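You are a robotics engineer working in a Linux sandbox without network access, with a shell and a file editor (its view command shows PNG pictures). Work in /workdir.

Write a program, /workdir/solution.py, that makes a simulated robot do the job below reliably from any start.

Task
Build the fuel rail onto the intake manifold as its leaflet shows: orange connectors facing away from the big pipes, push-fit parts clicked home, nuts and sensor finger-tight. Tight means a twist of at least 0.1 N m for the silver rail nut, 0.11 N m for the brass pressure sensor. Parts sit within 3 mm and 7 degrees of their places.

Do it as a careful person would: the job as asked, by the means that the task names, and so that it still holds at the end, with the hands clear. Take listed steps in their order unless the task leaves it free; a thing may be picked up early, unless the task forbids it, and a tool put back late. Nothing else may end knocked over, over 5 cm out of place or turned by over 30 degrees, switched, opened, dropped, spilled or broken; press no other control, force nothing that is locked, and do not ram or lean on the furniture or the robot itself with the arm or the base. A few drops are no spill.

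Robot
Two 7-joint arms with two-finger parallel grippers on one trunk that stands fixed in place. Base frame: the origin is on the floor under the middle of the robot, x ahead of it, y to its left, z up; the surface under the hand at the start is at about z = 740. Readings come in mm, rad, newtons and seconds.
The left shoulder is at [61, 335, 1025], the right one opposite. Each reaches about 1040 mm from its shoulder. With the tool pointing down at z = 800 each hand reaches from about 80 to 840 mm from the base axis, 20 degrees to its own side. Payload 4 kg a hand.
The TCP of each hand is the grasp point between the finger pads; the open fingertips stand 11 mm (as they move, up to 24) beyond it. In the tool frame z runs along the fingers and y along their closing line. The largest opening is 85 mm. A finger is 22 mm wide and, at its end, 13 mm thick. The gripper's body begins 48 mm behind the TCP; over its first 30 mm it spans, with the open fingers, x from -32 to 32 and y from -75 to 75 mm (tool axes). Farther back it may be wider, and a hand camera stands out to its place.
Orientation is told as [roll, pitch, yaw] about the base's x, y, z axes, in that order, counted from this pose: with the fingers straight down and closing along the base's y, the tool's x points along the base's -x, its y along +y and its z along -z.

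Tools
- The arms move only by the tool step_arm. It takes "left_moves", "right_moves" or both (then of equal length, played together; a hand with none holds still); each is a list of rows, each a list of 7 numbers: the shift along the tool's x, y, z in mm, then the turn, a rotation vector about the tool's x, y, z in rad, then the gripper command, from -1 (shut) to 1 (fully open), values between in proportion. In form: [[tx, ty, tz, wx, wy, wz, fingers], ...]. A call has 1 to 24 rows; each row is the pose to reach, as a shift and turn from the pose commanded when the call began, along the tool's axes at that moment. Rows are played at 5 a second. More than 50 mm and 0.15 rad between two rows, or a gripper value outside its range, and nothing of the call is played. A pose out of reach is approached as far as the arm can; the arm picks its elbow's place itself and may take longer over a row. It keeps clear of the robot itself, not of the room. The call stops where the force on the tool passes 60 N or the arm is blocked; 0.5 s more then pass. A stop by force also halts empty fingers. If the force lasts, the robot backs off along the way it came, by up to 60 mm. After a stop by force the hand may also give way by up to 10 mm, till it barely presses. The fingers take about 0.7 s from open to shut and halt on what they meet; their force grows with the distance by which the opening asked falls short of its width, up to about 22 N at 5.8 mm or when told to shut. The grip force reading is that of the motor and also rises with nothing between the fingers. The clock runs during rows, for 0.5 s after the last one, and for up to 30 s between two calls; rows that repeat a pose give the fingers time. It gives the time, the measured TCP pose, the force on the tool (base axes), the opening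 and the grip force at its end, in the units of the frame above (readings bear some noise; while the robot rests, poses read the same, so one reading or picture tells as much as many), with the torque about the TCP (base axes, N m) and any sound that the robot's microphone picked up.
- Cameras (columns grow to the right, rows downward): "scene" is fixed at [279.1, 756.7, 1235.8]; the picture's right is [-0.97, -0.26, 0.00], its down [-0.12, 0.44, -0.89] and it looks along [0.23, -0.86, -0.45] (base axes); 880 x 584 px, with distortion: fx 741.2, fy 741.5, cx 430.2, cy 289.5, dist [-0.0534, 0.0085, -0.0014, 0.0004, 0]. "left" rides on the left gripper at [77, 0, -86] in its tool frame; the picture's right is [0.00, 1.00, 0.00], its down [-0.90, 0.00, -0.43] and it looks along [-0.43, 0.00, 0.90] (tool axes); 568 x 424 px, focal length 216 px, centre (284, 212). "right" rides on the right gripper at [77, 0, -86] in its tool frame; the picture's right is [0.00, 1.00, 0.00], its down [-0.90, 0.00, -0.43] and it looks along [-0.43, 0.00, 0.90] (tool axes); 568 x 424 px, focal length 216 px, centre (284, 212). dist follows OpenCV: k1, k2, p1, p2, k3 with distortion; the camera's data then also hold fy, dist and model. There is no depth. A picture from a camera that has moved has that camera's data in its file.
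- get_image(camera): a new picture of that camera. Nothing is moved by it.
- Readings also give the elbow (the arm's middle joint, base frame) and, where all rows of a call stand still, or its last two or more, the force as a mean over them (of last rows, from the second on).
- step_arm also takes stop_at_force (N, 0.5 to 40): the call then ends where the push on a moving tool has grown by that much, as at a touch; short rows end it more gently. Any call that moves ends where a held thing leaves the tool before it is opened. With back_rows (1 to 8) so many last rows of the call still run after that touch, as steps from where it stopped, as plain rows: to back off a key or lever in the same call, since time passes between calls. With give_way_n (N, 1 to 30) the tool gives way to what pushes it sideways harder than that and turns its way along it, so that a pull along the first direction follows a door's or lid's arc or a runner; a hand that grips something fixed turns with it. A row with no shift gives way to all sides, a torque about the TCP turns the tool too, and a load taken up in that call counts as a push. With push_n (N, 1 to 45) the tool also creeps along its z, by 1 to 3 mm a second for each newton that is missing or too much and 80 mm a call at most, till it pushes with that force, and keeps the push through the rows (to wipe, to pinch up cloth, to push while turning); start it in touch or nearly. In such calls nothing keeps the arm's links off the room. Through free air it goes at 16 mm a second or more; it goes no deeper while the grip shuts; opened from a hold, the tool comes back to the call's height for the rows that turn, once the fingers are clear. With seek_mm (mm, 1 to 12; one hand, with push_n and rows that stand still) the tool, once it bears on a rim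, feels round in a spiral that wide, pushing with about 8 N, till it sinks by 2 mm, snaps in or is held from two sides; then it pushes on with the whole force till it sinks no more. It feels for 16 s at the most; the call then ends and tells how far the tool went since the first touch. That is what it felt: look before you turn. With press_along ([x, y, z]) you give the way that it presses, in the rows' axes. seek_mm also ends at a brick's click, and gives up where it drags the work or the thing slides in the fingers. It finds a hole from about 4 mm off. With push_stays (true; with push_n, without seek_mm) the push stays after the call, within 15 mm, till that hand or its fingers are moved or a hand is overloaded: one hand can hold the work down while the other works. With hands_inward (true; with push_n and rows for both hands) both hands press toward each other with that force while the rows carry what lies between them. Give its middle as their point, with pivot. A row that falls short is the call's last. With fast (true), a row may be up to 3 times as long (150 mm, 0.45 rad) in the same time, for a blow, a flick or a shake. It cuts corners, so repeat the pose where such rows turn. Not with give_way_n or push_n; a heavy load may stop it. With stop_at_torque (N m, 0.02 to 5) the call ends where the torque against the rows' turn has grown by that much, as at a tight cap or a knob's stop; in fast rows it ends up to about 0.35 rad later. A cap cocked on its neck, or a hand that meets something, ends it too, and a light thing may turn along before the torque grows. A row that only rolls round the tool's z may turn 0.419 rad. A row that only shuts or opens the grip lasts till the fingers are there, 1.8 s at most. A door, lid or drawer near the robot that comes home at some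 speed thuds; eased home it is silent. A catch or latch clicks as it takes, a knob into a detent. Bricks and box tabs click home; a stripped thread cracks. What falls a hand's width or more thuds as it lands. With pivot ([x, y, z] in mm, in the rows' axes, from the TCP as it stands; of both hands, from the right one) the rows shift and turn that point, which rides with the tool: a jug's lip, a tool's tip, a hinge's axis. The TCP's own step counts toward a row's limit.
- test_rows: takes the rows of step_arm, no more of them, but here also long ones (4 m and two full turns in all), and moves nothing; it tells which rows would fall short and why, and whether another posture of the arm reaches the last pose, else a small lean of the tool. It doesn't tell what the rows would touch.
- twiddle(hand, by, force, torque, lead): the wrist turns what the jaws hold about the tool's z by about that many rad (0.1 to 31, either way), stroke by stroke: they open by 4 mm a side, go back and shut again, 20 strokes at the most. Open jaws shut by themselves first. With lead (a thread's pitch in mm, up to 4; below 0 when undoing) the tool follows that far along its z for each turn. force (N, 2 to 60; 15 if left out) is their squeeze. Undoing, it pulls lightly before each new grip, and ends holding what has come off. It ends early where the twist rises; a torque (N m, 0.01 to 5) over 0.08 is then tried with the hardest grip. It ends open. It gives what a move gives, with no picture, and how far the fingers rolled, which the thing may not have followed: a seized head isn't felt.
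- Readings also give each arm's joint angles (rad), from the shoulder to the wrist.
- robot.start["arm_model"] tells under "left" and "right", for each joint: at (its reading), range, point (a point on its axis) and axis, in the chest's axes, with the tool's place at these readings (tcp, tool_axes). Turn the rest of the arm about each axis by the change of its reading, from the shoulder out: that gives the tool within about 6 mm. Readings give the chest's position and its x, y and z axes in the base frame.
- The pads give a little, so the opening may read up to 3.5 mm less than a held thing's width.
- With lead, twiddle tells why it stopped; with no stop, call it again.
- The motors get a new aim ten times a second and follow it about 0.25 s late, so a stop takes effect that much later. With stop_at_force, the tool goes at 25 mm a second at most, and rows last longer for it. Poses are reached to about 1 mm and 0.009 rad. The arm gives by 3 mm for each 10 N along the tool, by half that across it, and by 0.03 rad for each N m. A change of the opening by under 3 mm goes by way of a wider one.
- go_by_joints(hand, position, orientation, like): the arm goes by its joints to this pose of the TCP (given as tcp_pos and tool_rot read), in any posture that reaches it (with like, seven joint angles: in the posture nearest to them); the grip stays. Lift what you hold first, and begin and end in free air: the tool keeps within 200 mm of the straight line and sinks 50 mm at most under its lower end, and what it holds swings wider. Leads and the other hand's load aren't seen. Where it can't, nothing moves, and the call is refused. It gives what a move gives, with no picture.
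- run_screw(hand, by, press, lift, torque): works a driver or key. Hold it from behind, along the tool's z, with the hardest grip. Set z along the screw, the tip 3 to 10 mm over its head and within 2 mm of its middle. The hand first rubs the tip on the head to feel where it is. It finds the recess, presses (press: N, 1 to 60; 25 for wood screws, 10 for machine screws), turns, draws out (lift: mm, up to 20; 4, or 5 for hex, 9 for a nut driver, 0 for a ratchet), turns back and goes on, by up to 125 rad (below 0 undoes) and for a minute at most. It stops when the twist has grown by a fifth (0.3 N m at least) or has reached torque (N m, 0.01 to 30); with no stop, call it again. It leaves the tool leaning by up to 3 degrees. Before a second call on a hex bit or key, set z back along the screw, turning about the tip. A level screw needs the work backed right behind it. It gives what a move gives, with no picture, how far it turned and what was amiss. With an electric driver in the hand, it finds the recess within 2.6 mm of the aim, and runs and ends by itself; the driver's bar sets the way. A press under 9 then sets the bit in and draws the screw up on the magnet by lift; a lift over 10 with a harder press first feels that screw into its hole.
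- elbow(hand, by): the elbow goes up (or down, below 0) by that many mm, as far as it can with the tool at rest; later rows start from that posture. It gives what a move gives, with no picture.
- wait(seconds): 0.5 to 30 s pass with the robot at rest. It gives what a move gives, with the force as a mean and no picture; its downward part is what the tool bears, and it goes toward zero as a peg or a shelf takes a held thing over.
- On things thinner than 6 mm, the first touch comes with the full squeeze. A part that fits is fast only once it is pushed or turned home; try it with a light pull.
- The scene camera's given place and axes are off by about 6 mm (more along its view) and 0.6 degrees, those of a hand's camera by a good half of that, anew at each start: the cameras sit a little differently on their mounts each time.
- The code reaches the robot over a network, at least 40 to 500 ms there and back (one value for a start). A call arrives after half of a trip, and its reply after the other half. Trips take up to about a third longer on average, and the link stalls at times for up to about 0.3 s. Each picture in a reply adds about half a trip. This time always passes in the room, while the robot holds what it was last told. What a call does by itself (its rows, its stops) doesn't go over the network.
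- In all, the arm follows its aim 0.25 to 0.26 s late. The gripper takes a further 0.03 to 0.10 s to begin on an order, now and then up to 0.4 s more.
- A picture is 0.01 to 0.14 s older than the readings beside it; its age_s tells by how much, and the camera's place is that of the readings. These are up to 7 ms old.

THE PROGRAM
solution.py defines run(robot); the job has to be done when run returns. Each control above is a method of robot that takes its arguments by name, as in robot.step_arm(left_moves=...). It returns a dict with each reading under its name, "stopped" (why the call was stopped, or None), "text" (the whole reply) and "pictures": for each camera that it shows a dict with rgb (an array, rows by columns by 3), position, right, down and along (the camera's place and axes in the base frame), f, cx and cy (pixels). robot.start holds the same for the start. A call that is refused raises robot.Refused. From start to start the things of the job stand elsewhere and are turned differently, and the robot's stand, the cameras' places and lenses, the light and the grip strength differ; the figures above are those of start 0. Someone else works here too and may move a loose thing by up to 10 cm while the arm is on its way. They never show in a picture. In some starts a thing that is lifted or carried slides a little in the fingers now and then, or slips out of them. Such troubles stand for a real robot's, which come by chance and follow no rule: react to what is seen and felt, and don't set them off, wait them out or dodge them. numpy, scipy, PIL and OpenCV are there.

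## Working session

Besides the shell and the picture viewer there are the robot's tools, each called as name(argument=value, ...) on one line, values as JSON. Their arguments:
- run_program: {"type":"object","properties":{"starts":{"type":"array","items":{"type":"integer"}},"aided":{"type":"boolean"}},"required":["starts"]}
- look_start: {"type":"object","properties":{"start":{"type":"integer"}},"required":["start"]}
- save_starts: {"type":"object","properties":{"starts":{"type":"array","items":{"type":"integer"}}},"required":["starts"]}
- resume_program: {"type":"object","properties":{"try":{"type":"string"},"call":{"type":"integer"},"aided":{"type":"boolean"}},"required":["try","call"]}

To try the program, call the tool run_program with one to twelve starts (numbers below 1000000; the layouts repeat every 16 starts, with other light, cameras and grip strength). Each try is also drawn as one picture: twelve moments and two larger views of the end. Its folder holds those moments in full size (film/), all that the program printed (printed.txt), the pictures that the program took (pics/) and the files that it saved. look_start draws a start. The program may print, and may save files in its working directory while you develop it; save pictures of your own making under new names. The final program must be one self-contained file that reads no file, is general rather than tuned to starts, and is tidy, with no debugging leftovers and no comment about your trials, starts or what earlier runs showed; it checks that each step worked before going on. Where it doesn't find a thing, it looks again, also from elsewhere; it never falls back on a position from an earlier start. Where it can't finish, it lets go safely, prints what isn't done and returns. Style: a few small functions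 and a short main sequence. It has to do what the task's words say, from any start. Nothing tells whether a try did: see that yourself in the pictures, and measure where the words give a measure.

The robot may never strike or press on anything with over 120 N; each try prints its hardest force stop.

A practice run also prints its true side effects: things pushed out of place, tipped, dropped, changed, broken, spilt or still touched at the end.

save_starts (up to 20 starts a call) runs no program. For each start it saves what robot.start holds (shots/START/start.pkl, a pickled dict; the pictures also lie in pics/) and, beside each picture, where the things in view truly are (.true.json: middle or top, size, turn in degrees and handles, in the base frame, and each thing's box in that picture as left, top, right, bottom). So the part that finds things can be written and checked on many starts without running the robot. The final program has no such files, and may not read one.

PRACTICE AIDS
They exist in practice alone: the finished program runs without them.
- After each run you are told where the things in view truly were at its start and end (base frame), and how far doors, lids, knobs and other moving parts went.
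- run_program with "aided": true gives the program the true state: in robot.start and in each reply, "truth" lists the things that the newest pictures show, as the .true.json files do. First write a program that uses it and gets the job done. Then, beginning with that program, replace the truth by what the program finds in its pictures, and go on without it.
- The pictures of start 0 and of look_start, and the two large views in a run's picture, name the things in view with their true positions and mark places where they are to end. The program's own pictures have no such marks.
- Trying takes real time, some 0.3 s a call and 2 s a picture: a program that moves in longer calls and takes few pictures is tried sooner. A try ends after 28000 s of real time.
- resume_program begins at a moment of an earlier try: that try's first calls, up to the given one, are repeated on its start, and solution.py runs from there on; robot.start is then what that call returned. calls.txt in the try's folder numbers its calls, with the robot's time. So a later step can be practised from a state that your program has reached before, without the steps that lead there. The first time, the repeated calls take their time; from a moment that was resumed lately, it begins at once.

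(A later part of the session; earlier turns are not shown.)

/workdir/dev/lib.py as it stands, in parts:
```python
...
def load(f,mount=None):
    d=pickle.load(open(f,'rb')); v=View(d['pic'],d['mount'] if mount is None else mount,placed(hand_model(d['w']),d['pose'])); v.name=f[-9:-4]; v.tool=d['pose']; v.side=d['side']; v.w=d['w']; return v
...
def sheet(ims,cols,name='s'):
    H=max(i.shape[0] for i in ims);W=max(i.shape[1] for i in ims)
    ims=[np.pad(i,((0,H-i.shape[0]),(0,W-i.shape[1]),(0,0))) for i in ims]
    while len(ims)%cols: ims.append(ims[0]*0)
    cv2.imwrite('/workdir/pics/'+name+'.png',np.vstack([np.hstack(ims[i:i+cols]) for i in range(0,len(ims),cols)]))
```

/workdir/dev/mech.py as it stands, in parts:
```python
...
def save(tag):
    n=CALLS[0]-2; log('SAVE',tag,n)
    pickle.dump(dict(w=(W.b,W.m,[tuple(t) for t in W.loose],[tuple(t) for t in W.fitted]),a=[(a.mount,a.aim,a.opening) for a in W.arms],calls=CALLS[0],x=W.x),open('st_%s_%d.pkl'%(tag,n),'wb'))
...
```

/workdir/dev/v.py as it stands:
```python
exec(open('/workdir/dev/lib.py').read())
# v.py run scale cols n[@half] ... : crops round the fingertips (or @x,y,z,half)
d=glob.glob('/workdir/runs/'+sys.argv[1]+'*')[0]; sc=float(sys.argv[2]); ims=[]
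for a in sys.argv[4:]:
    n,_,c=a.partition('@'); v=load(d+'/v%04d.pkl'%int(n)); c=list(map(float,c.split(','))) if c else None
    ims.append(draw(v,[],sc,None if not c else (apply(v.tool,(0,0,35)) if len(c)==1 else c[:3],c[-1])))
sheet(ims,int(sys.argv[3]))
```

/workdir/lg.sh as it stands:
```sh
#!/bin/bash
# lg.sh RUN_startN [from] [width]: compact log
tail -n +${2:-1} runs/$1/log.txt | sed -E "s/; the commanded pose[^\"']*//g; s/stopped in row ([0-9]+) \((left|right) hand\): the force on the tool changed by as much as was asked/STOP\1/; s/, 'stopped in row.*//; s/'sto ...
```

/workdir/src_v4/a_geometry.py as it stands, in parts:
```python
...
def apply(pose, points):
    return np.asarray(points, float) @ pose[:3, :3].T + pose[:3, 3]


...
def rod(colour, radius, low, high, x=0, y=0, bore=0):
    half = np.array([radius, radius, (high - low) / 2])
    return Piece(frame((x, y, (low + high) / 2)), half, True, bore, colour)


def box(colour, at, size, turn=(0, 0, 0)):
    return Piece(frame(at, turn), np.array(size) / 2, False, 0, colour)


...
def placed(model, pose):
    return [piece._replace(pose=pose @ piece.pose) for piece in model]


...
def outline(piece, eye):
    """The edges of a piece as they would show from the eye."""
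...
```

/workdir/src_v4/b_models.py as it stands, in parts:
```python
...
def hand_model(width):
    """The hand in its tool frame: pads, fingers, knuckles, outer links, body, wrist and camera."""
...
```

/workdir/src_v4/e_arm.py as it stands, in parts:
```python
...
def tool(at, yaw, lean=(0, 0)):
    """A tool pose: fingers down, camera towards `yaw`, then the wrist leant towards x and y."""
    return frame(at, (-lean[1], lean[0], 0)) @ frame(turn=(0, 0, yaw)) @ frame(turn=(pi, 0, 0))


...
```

View /workdir/pics/s.png

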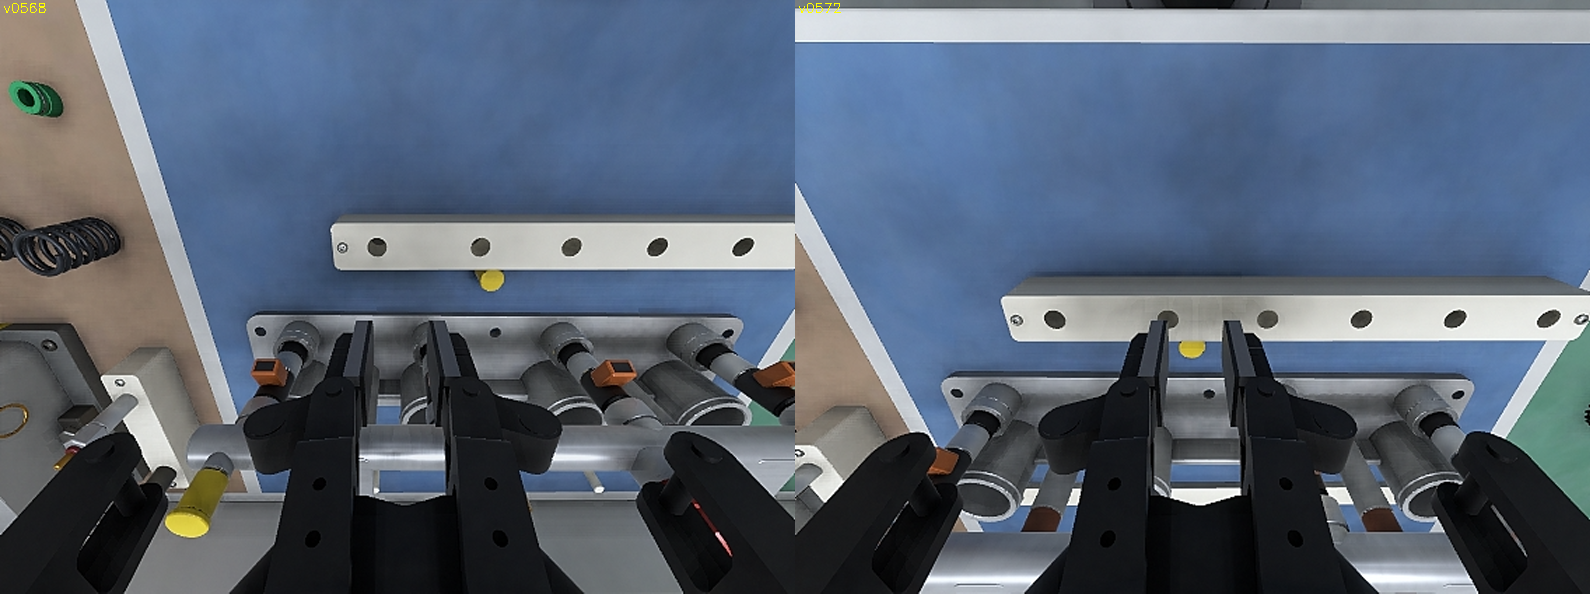

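```bash
cd /workdir && python3 - <<'E'
from PIL import Image
a=Image.open('runs/020_start2/film/09_401s.png'); b=Image.open('runs/021_start29/film/11_1779s.png'); c=Image.open('start0/pics/000_scene.png')
print(a.size,b.size,c.size)
im=Image.new('RGB',(1760,1168)); im.paste(a,(0,0)); im.paste(b,(880,0)); im.paste(c,(0,584)); im.paste(Image.open('runs/020_start2/film/02_56s.png'),(880,584)); im.save('pics/s.png')
E
cat start0/pics/000_scene.json | head -c 900; ls shots/2/pics runs/020_start2/pics | head -20
```

```text
(640, 400) (640, 400) (880, 584)
{"position": [279.1, 756.7, 1235.8], "right": [-0.9657, -0.2597, 0.0], "down": [-0.1174, 0.4366, -0.8919], "along": [0.2317, -0.8613, -0.4522], "f": 741.2, "cx": 430.2, "cy": 289.5, "fy": 741.5, "dist": [-0.0534, 0.0085, -0.0014, 0.0004, 0], "model": "radial", "age_s": 0.107}runs/020_start2/pics:
000_left.json
000_left.png
000_right.json
000_right.png
000_scene.json
000_scene.png
016_left.json
016_left.png
018_left.json
018_left.png
021_left.json
021_left.png
025_left.json
025_left.png
028_left.json
028_left.png
030_left.json
030_left.png
036_right.json
```

View /workdir/pics/s.png

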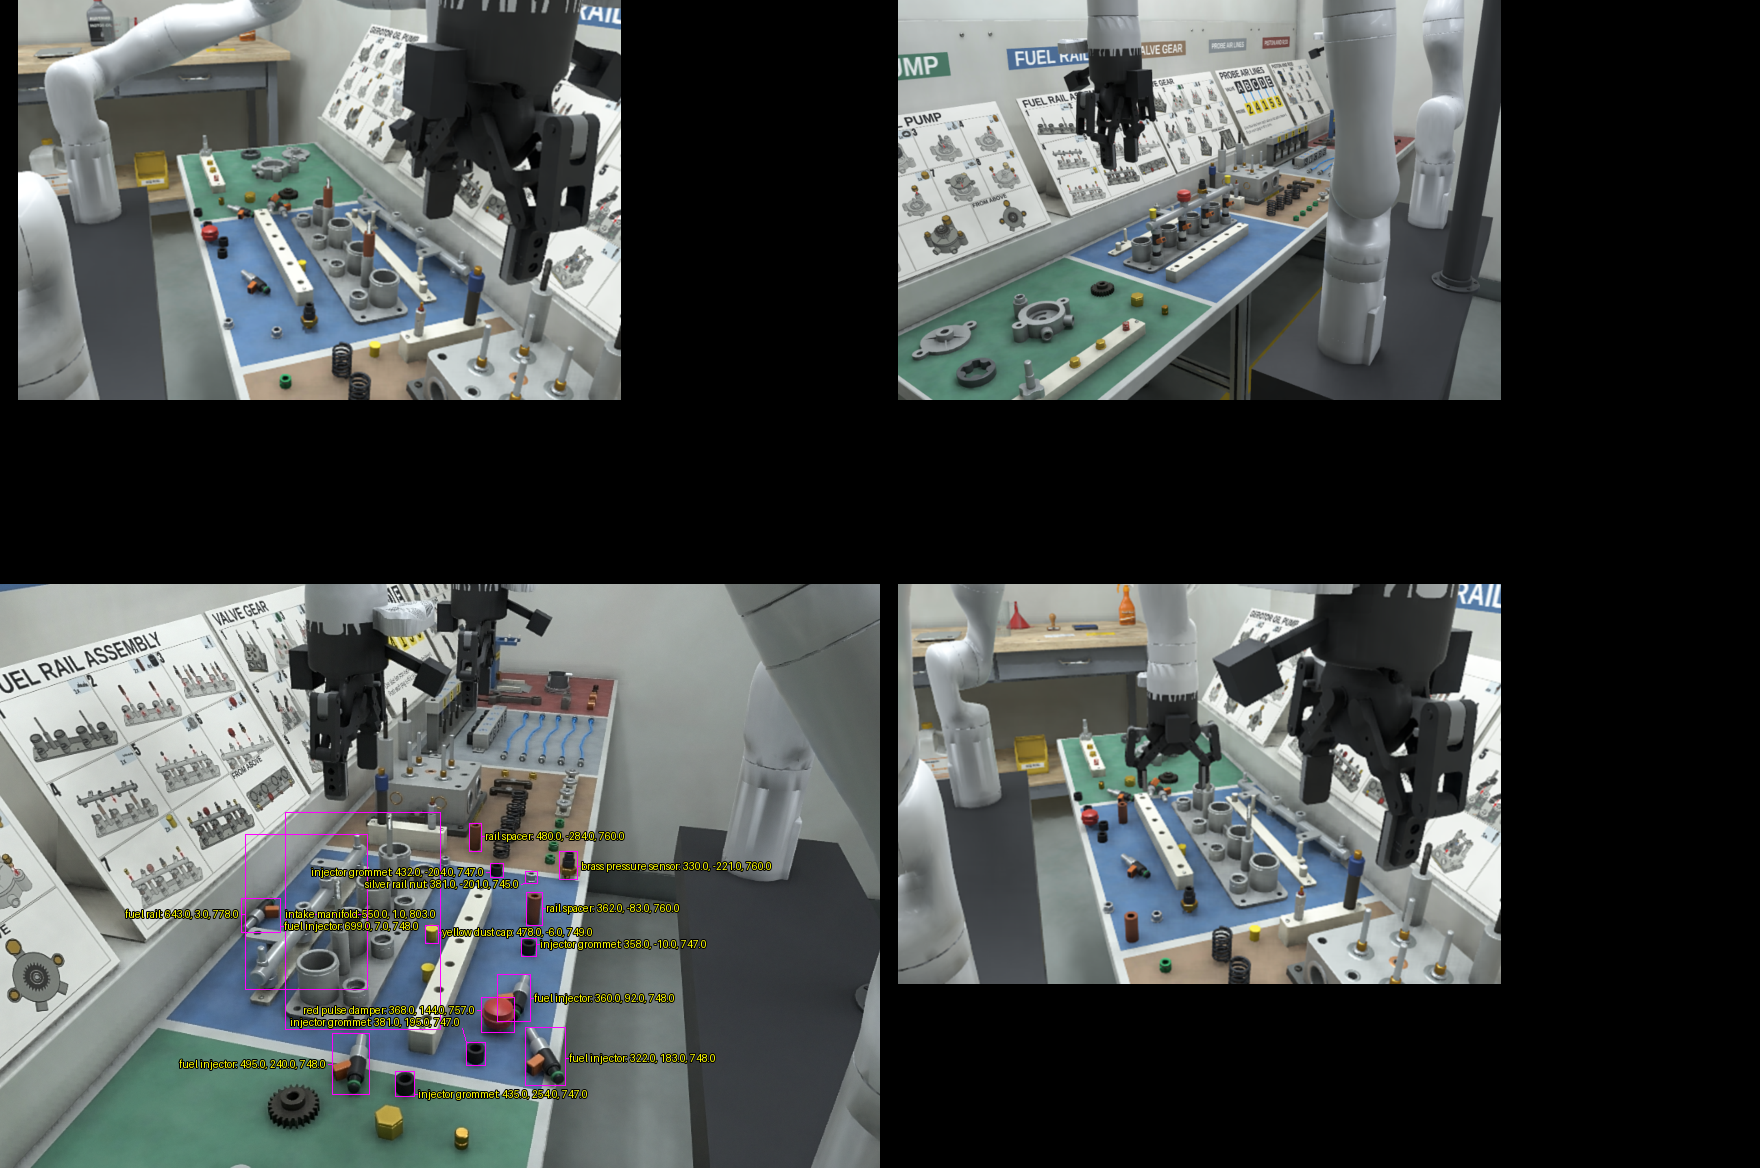

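```bash
cd /workdir && cat > dev/h2.py <<'E'
exec(open('/workdir/dev/lib.py').read())
from PIL import Image
BOX=[box('',eval(sys.argv[1]),eval(sys.argv[2]))]
def over(img,cam,pose,w,sc,off=(0,0)):
    R=np.array([cam['right'],cam['down'],cam['along']]); eye=np.array(cam['position'])
    K=np.array([[cam['f'],0,cam['cx']],[0,cam['fy'],cam['cy']],[0,0,1]])
    P=lambda p:cv2.projectPoints((np.reshape(p,(-1,3))-eye)@R.T,np.zeros(3),np.zeros(3),K,np.array(cam['dist'],float))[0][:,0]+off
    im=cv2.resize((255*(np.array(img)[...,2::-1]/255)**.5).astype(np.uint8),None,fx=sc,fy=sc,interpolation=cv2.INTER_CUBIC)
    for col,m in(((255,0,255),hand_model(w)[:2]+[rod('',40,-130,-95)]),((0,255,255),BOX)):
        for pc in placed(m,pose):
            for u in P(outline(pc,eye)[:,:3])*sc: cv2.circle(im,tuple(u.round().astype(int)),1,col,-1)
    c=P(apply(pose,(0,0,-70)))[0]*sc; r=int(sc*cam['f']*125/norm(pose[:3,3]-eye))
    return cv2.resize(cv2.getRectSubPix(im,(2*r,2*r),tuple(map(float,c))),(600,600))
def film(f):
    im=Image.open(f).convert('RGB'); w=round(400*880/584); return im.crop(((640-w)//2,0,(640+w)//2,400)).resize((880,584),Image.BICUBIC)
cam=json.load(open('runs/020_start2/pics/000_scene.json'))
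ims=[over(film('runs/020_start2/film/09_401s.png'),cam,tool((380,-490,1060),0),85,2,eval(sys.argv[3]))]
C=[]
for s in range(16):
    st=pickle.load(open(f'shots/{s}/start.pkl','rb')); cam=json.load(open(f'shots/{s}/pics/000_scene.json'))
    for side in('left','right'):
        p=np.array(st[side+'_tcp_pos']); d=np.array(cam['position'])-p; l=(p+(0,0,100)-cam['position'])@np.array([cam['right'],cam['down'],cam['along']]).T
        if abs(l[1]/l[2])<.36 and abs(l[0]/l[2])<.5: C.append((norm(d)-3*d[0],s,side,p,cam))
for _,s,side,p,cam in sorted(C,key=lambda c:c[0])[:5]:
    print(s,side,p,cam['position']); ims.append(over(Image.open(f'shots/{s}/pics/000_scene.png').convert('RGB'),cam,tool(p,pi),85,3))
sheet(ims,3)
E
python3 dev/h2.py "(-48,0,-95)" "(22,36,44)" "(0,0)"
```

```text
9 left [492.8 228.7 990.3] [377.9, 834.9, 1178.5]
11 right [ 442.9 -123.8 1043.3] [292.4, -693.1, 1170.2]
6 right [ 451.3  -88.5 1047.5] [280.0, -704.2, 1228.3]
10 left [ 506.   197.7 1035.7] [333.5, 828.0, 1210.7]
15 left [ 503.5  204.5 1007.4] [308.7, 800.1, 1217.0]
```

View /workdir/pics/s.png

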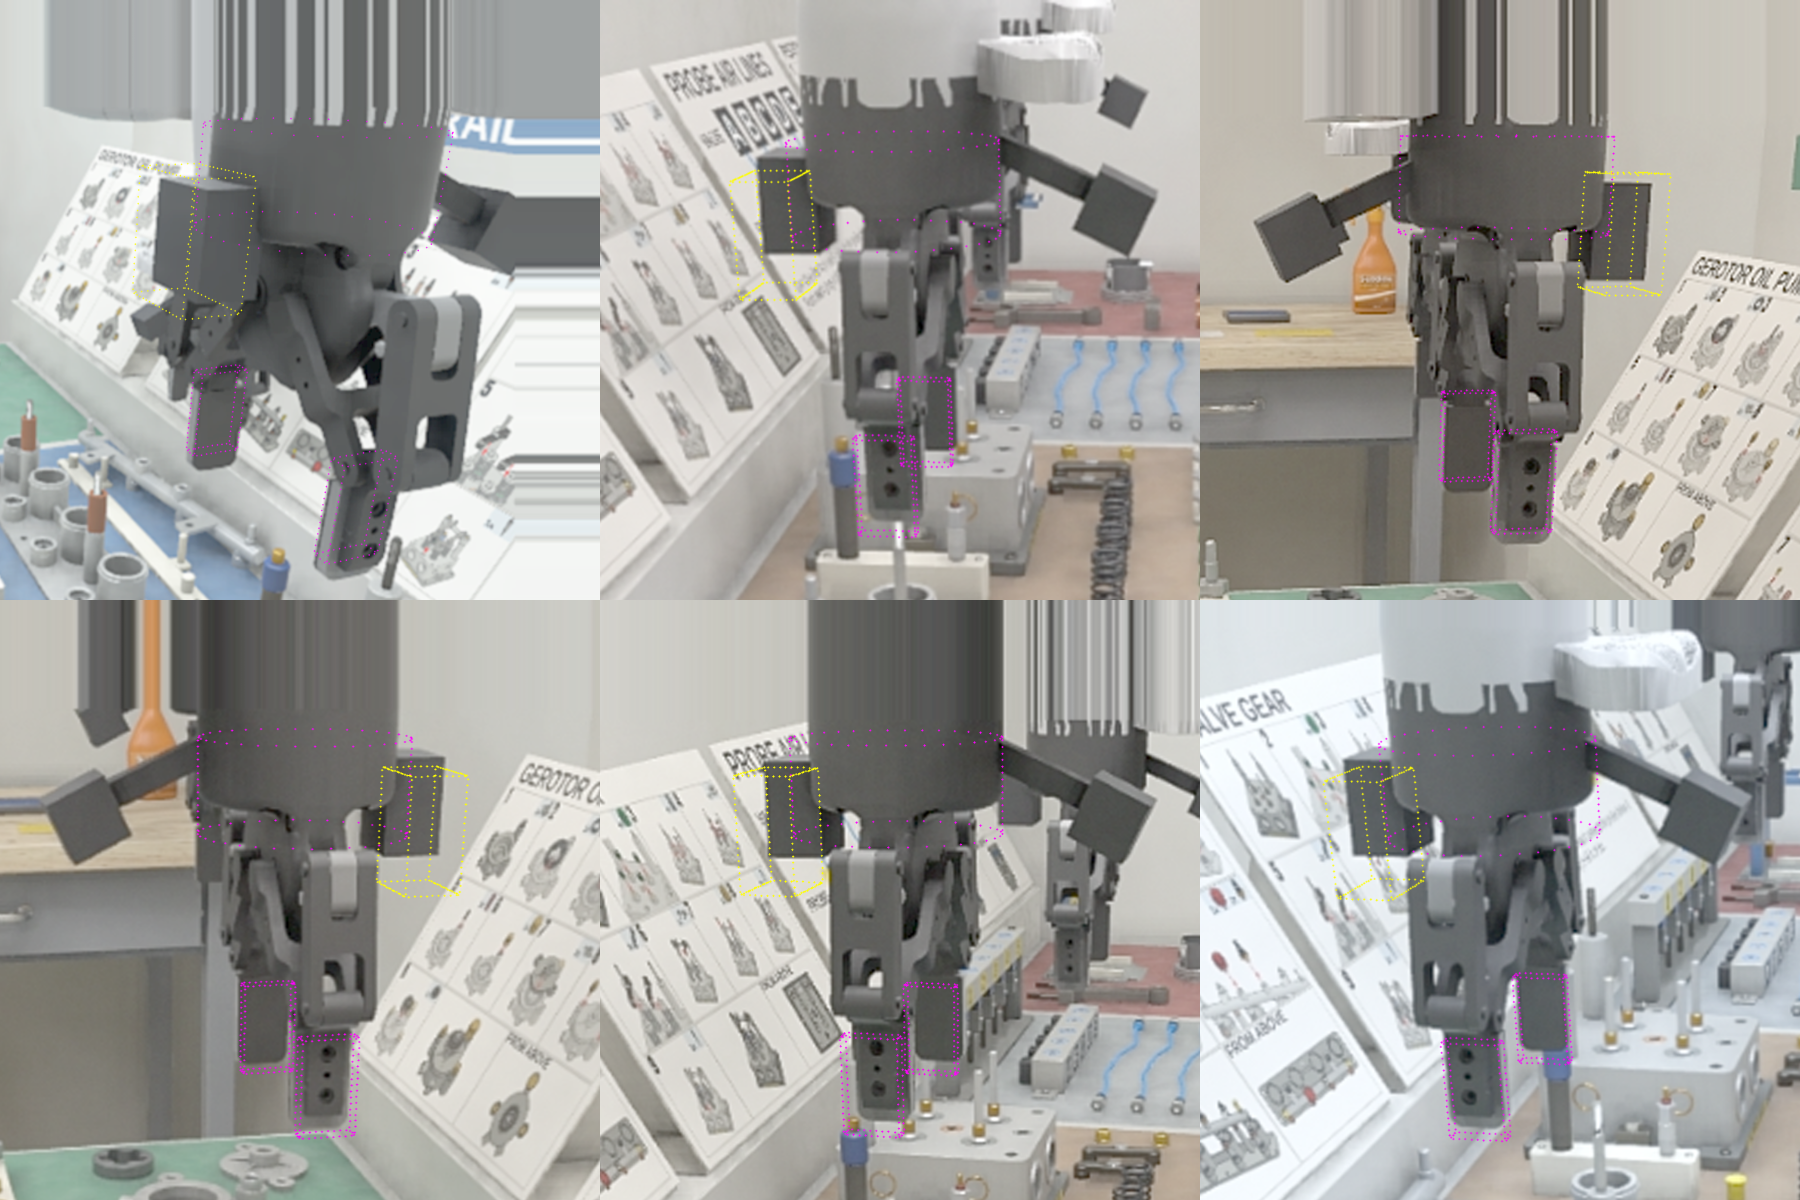

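```bash
cd /workdir && ./lg.sh 021_start31 | sed -n '548,640p' | grep -v "look\|  #.* h-\?0.00 \|found" | sed -E "s/'s line,as far along as the tool got//" | cut -c1-130; grep -n "#40[56]" runs/021_start31/log.txt | cut -c1-120; grep -B1 -A0 "TROUBLE" runs/021_start17/log.txt | cut -c1-160; grep "^   grommet\|^   injector\|SURVEY\|TAKE" runs/021_start17/log.txt | cut -c1-70 | head -60; python3 dev/v.py 021_start31 1.4 2 401 403
```

```text
 #400 r 938.4 [735.4 -13.6 960.3] h2.31 l-0.22,-0.10 w 27.9 
 #402 r 941.3 [671.4 -31.1 844.0] h2.31 w 27.9 
EXAMINE rail [691.5 -53.8 760.7] tilt 0.4 yaw 91.5 -> [691.7 -52.6 760.8] tilt 0.6 yaw 91.9 0.772
TAKE rail right 20 lean 30.0 29.577 T 0.4 [520.4 -28.9 838.3] tilt 0.2 yaw -87.5
 #404 r 947.2 [672.9 -49.1 813.6] h1.60 l-0.52,-0.02 w 27.9 
 #405 r 949.6 [680.4 -48.7 779.8] h1.60 l-0.52,-0.02 w 27.9 
 #406 r 951.8 [683.4 -48.8 775.5] h1.61 l-0.52,-0.02 w 27.9 Mz -0.04 {"STOP5"}
TROUBLE the fingers met something beside the rail
 #407 r 953.0 [681.3 -49.0 772.8] h1.61 l-0.52,-0.02 w 34.3 F [-3.9,-0.5,-2.1] 
 #408 r 956.0 [666.5 -50.1 804.4] h1.61 l-0.52,-0.02 w 35.8 
 #409 r 957.5 [666.5 -50.5 820.5] h1.61 l-0.52,-0.02 w 35.8 Mz 0.05 
 #410 r 959.2 [666.5 -50.3 820.9] h1.61 l-0.52,-0.02 w 84.9 
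 #411 r 964.7 [305.1 -114.3 905.6] h0.00 w 84.9 
 #413 r 967.2 [439.6 -114.6 903.9] h0.00 w 84.9 Mz 0.04 
 #415 r 969.7 [580.4 -105.4 904.3] h-0.01 w 84.9 
 #417 r 972.3 [538.8 -264.7 904.0] h0.00 w 84.9 Mz 0.03 
 #419 r 974.5 [430.5 -265.3 905.2] h0.00 w 84.9 
 #421 r 976.8 [306.7 -264.0 904.5] h-0.01 w 84.9 Mz -0.03 
 #423 l 979.0 [381.0 489.2 1060.5] h-0.00 w 84.7 
 #424 r 981.5 [380.3 -489.7 1059.1] h-0.01 w 84.9 
 #425 l 984.8 [304.2 35.1 903.5] h-0.00 w 84.7 
 #427 l 987.3 [440.3 35.2 903.0] h-0.00 w 84.7 
 #429 l 989.7 [580.4 55.0 905.5] h-0.00 w 84.7 
 #431 l 992.1 [559.6 224.6 906.0] h-0.00 w 84.7 
 #433 l 994.4 [430.5 223.8 905.3] h-0.00 w 84.7 
 #435 l 996.6 [305.5 214.7 905.7] h0.01 w 84.7 
manifold agreement 0.784
rail agreement 0.719
SURVEY [520.3 -29.0 739.7] tilt 0.0 yaw -87.4 
 rail [691.7 -52.6 760.7] tilt 0.6 yaw 91.9 
 damper [357.3 -233.9 739.9] tilt 0.0 yaw 0.0 
 sensor [375.9 -127.3 739.7] tilt 0.8 yaw -139.7 
 cap [460.3 -171.8 739.7] tilt 0.0 yaw 0.0 
 cap [494.3 -265.3 739.5] tilt 0.0 yaw -113.7 
 nut [351.9 -58.7 739.8] tilt 0.0 yaw -133.1 
 nut [463.8 -131.7 739.8] tilt 0.0 yaw 122.1
TROUBLE there is no way to move the rail
 #437 l 1029.5 [305.2 214.1 939.9] h0.01 w 84.7 
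 #438 l 1031.7 [355.1 84.4 905.1] h0.00 w 84.7 
 #440 l 1034.2 [490.2 84.8 904.9] h0.00 w 84.7 
 #442 l 1036.6 [629.2 104.1 905.1] h0.00 w 84.7 
 #444 l 1039.1 [610.2 274.2 905.8] h0.00 w 84.7 
 #446 l 1041.4 [479.5 275.3 903.7] h-0.00 w 84.7 
 #448 l 1043.6 [353.9 265.3 903.8] h-0.00 w 84.7 Mz 0.03 
 #450 l 1046.7 [380.1 490.1 1059.5] h0.00 w 84.7 
 #451 r 1050.2 [353.7 -64.8 903.6] h0.00 w 84.9 Mz 0.04 
 #453 r 1052.6 [489.9 -66.3 904.4] h0.00 w 84.9 
 #455 r 1055.0 [629.7 -55.1 905.4] h0.00 w 84.9 
 #457 r 1057.5 [591.2 -215.3 904.9] h0.00 w 84.9 
 #459 r 1059.8 [480.5 -215.4 904.4] h0.00 w 84.9 Mz -0.03 
 #461 r 1062.0 [354.8 -215.2 904.1] h0.00 w 84.9 Mz 0.04 
555:  #405 r 949.6 [680.4 -48.7 779.8] h1.60 l-0.52,-0.02 w 27.9 F [0.5, -0.6, 0.4] Mz 0.0 
556:  #406 r 951.8 [683.4 -48.8 775.5] h1.61 l-0.52,-0.02 w 27.9 F [-1.0, 0.3, -0.1] Mz -0.04 {'stopped': "stopped in ro
EXAMINE grommet [319.6 -13.2 739.8] tilt 0.0 yaw 0.3 -> [319.4 -13.4 739.7] tilt 0.0 yaw 150.5 0.338
TROUBLE no grommet lies where one was seen
--
EXAMINE grommet [319.5 -12.8 739.5] tilt 0.0 yaw -34.0 -> [311.0 -10.4 748.4] tilt 90.0 yaw 2.4 0.362
TROUBLE no grommet lies where one was seen
--
EXAMINE injector [364.1 361.7 747.0] tilt 89.2 yaw 162.0 -> [362.9 362.3 741.9] tilt 80.9 yaw 106.8 0.012
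TROUBLE no injector lies where one was seen
SURVEY [456.0 152.1 739.3] tilt 0.1 yaw -89.9 
   injector [364.3 361.6 747.8] tilt 89.8 yaw -178.4 
   injector [337.7 268.9 748.0] tilt 90.0 yaw -103.3 
   injector [410.3 163.8 747.3] tilt 89.6 yaw -14.4 
   injector [404.5 233.3 744.5] tilt 4.9 yaw -159.9 
   grommet [320.4 223.2 739.6] tilt 0.0 yaw -69.2 
   grommet [296.2 167.1 739.6] tilt 0.0 yaw 22.1 
   grommet [481.6 -61.3 739.4] tilt 0.0 yaw 39.3 
   grommet [319.6 -13.2 739.8] tilt 0.0 yaw 0.3 
TAKE injector left 76 lean 3.227 4.512 T 0.8 [333.4 169.1 748.2] tilt 
TAKE spacer left 18 lean 0.131 0.051 T 0 [490.0 248.2 804.3] tilt 0.1 
TAKE spacer left 18 lean 15.143 14.909 T 0 [490.0 56.5 804.4] tilt 0.1
SURVEY [456.0 152.2 739.4] tilt 0.1 yaw -90.0 
   injector [364.8 361.5 747.8] tilt 89.6 yaw 177.8 
   injector [337.7 268.8 747.6] tilt 89.6 yaw -113.4 
   injector [333.8 169.9 746.2] tilt 88.9 yaw -29.9 
   injector [403.5 232.8 745.1] tilt 6.2 yaw -161.1 
   grommet [320.5 223.6 739.6] tilt 0.0 yaw -0.0 
   grommet [481.5 -61.2 739.5] tilt 0.0 yaw 0.0 
   grommet [296.3 167.3 739.6] tilt 0.0 yaw -86.7 
   grommet [319.5 -12.8 739.5] tilt 0.0 yaw -34.0 
SURVEY [456.0 152.1 739.3] tilt 0.1 yaw -89.9 
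   injector [333.6 169.8 746.7] tilt 88.9 yaw -39.4 
   injector [337.5 269.2 747.4] tilt 89.4 yaw -116.1 
   injector [364.1 361.7 747.0] tilt 89.2 yaw 162.0 
   injector [404.1 232.3 744.8] tilt 5.1 yaw -160.3 
   grommet [320.3 223.3 739.6] tilt 0.0 yaw 0.0 
   grommet [296.2 167.1 739.4] tilt 0.0 yaw 39.4 
   grommet [481.5 -61.2 739.6] tilt 0.0 yaw -36.4 
   grommet [319.2 -3.6 747.7] tilt 57.4 yaw -101.6 
TAKE grommet left 18 lean 0.038 0.115 T 0 [456.0 104.2 760.4] tilt 0.1
TAKE grommet right 18 lean 0.052 0.094 T 0 [455.6 8.5 760.0] tilt 0.1 
TAKE grommet right 18 lean 0.05 0.016 T 0 [456.1 200.2 760.2] tilt 0.0
TAKE grommet left 18 lean 43.057 15.071 T 0.4 [456.3 296.1 760.0] tilt
TAKE injector left 17 lean 13.927 14.98 T 0.2 [456.0 8.1 753.8] tilt 0
SURVEY [456.0 152.1 739.4] tilt 0.1 yaw -90.0 
   injector [333.7 169.9 746.8] tilt 89.3 yaw -26.2 
   injector [337.7 268.9 748.2] tilt 89.9 yaw -105.3 
   injector [339.8 352.1 748.0] tilt 89.5 yaw -179.0 
TAKE injector left 12 lean 13.779 14.626 T 0.2 [333.3 389.1 748.2] til
TAKE injector left 17 lean 30.207 60.0 T 0.2 [385.3 177.2 756.7] tilt 
TAKE injector left 17 lean 0.899 0.058 T 0 [456.0 104.1 753.5] tilt 0.
TAKE injector right 17 lean 0.248 2.048 T 0 [313.3 289.1 748.2] tilt 9
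TAKE injector right 17 lean 44.846 45.0 T 0 [385.3 227.2 756.7] tilt 0
TAKE injector left 17 lean 0.719 0.093 T 0 [455.7 200.5 753.6] tilt 0.
TAKE injector right 17 lean 0.916 1.081 T 0 [313.4 189.1 748.2] tilt 9
TAKE injector right 17 lean 44.625 45.0 T 0 [385.3 124.1 756.7] tilt 0
TAKE injector left 17 lean 1.136 0.187 T 0 [455.9 296.4 753.2] tilt 0.
```

View /workdir/pics/s.png

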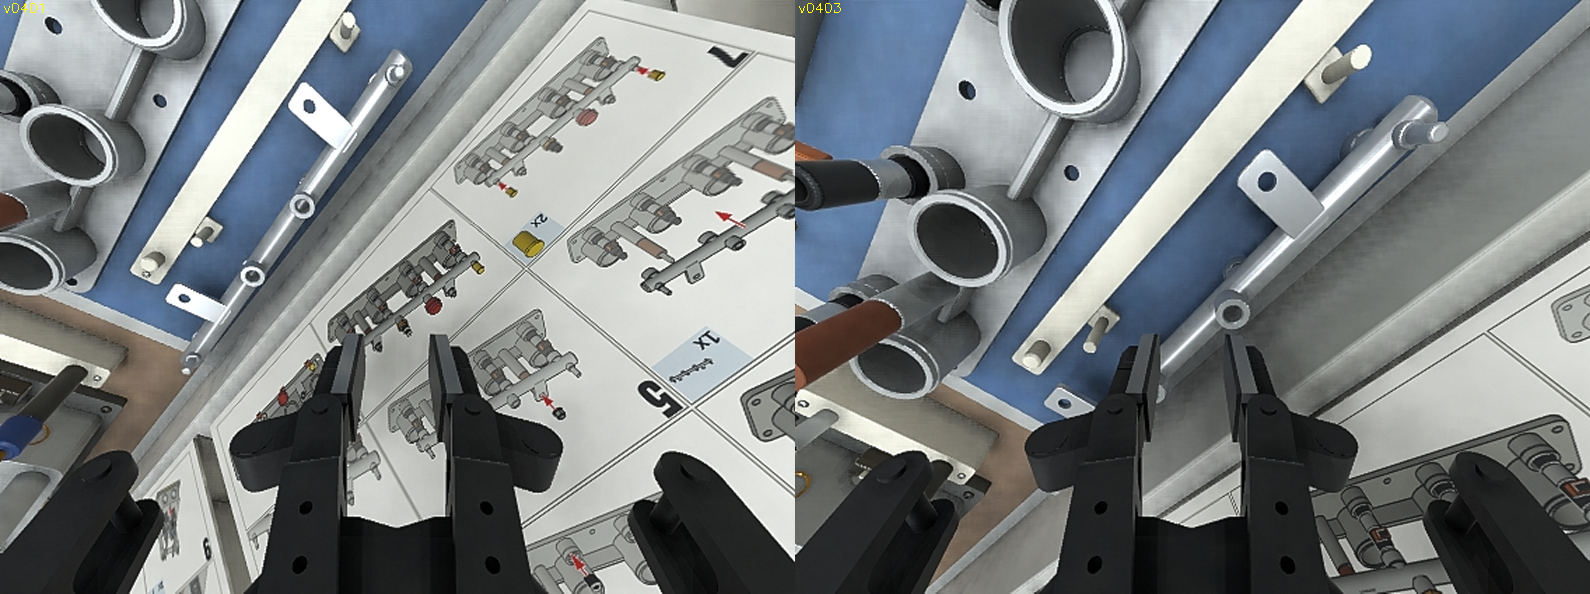

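```bash
cd /workdir; wc -l src/*.py; free -m; nproc
```

```text
  206 src/a_geometry.py
  117 src/b_models.py
  171 src/c_vision.py
  132 src/d_parts.py
   14 src/dev_log.py
  175 src/e_arm.py
  122 src/f_plan.py
  250 src/g_bench.py
  313 src/h_job.py
 1500 total
               total        used        free      shared  buff/cache   available
Mem:            3987         373        3357          13         491        3613
Swap:              0           0           0
2
```

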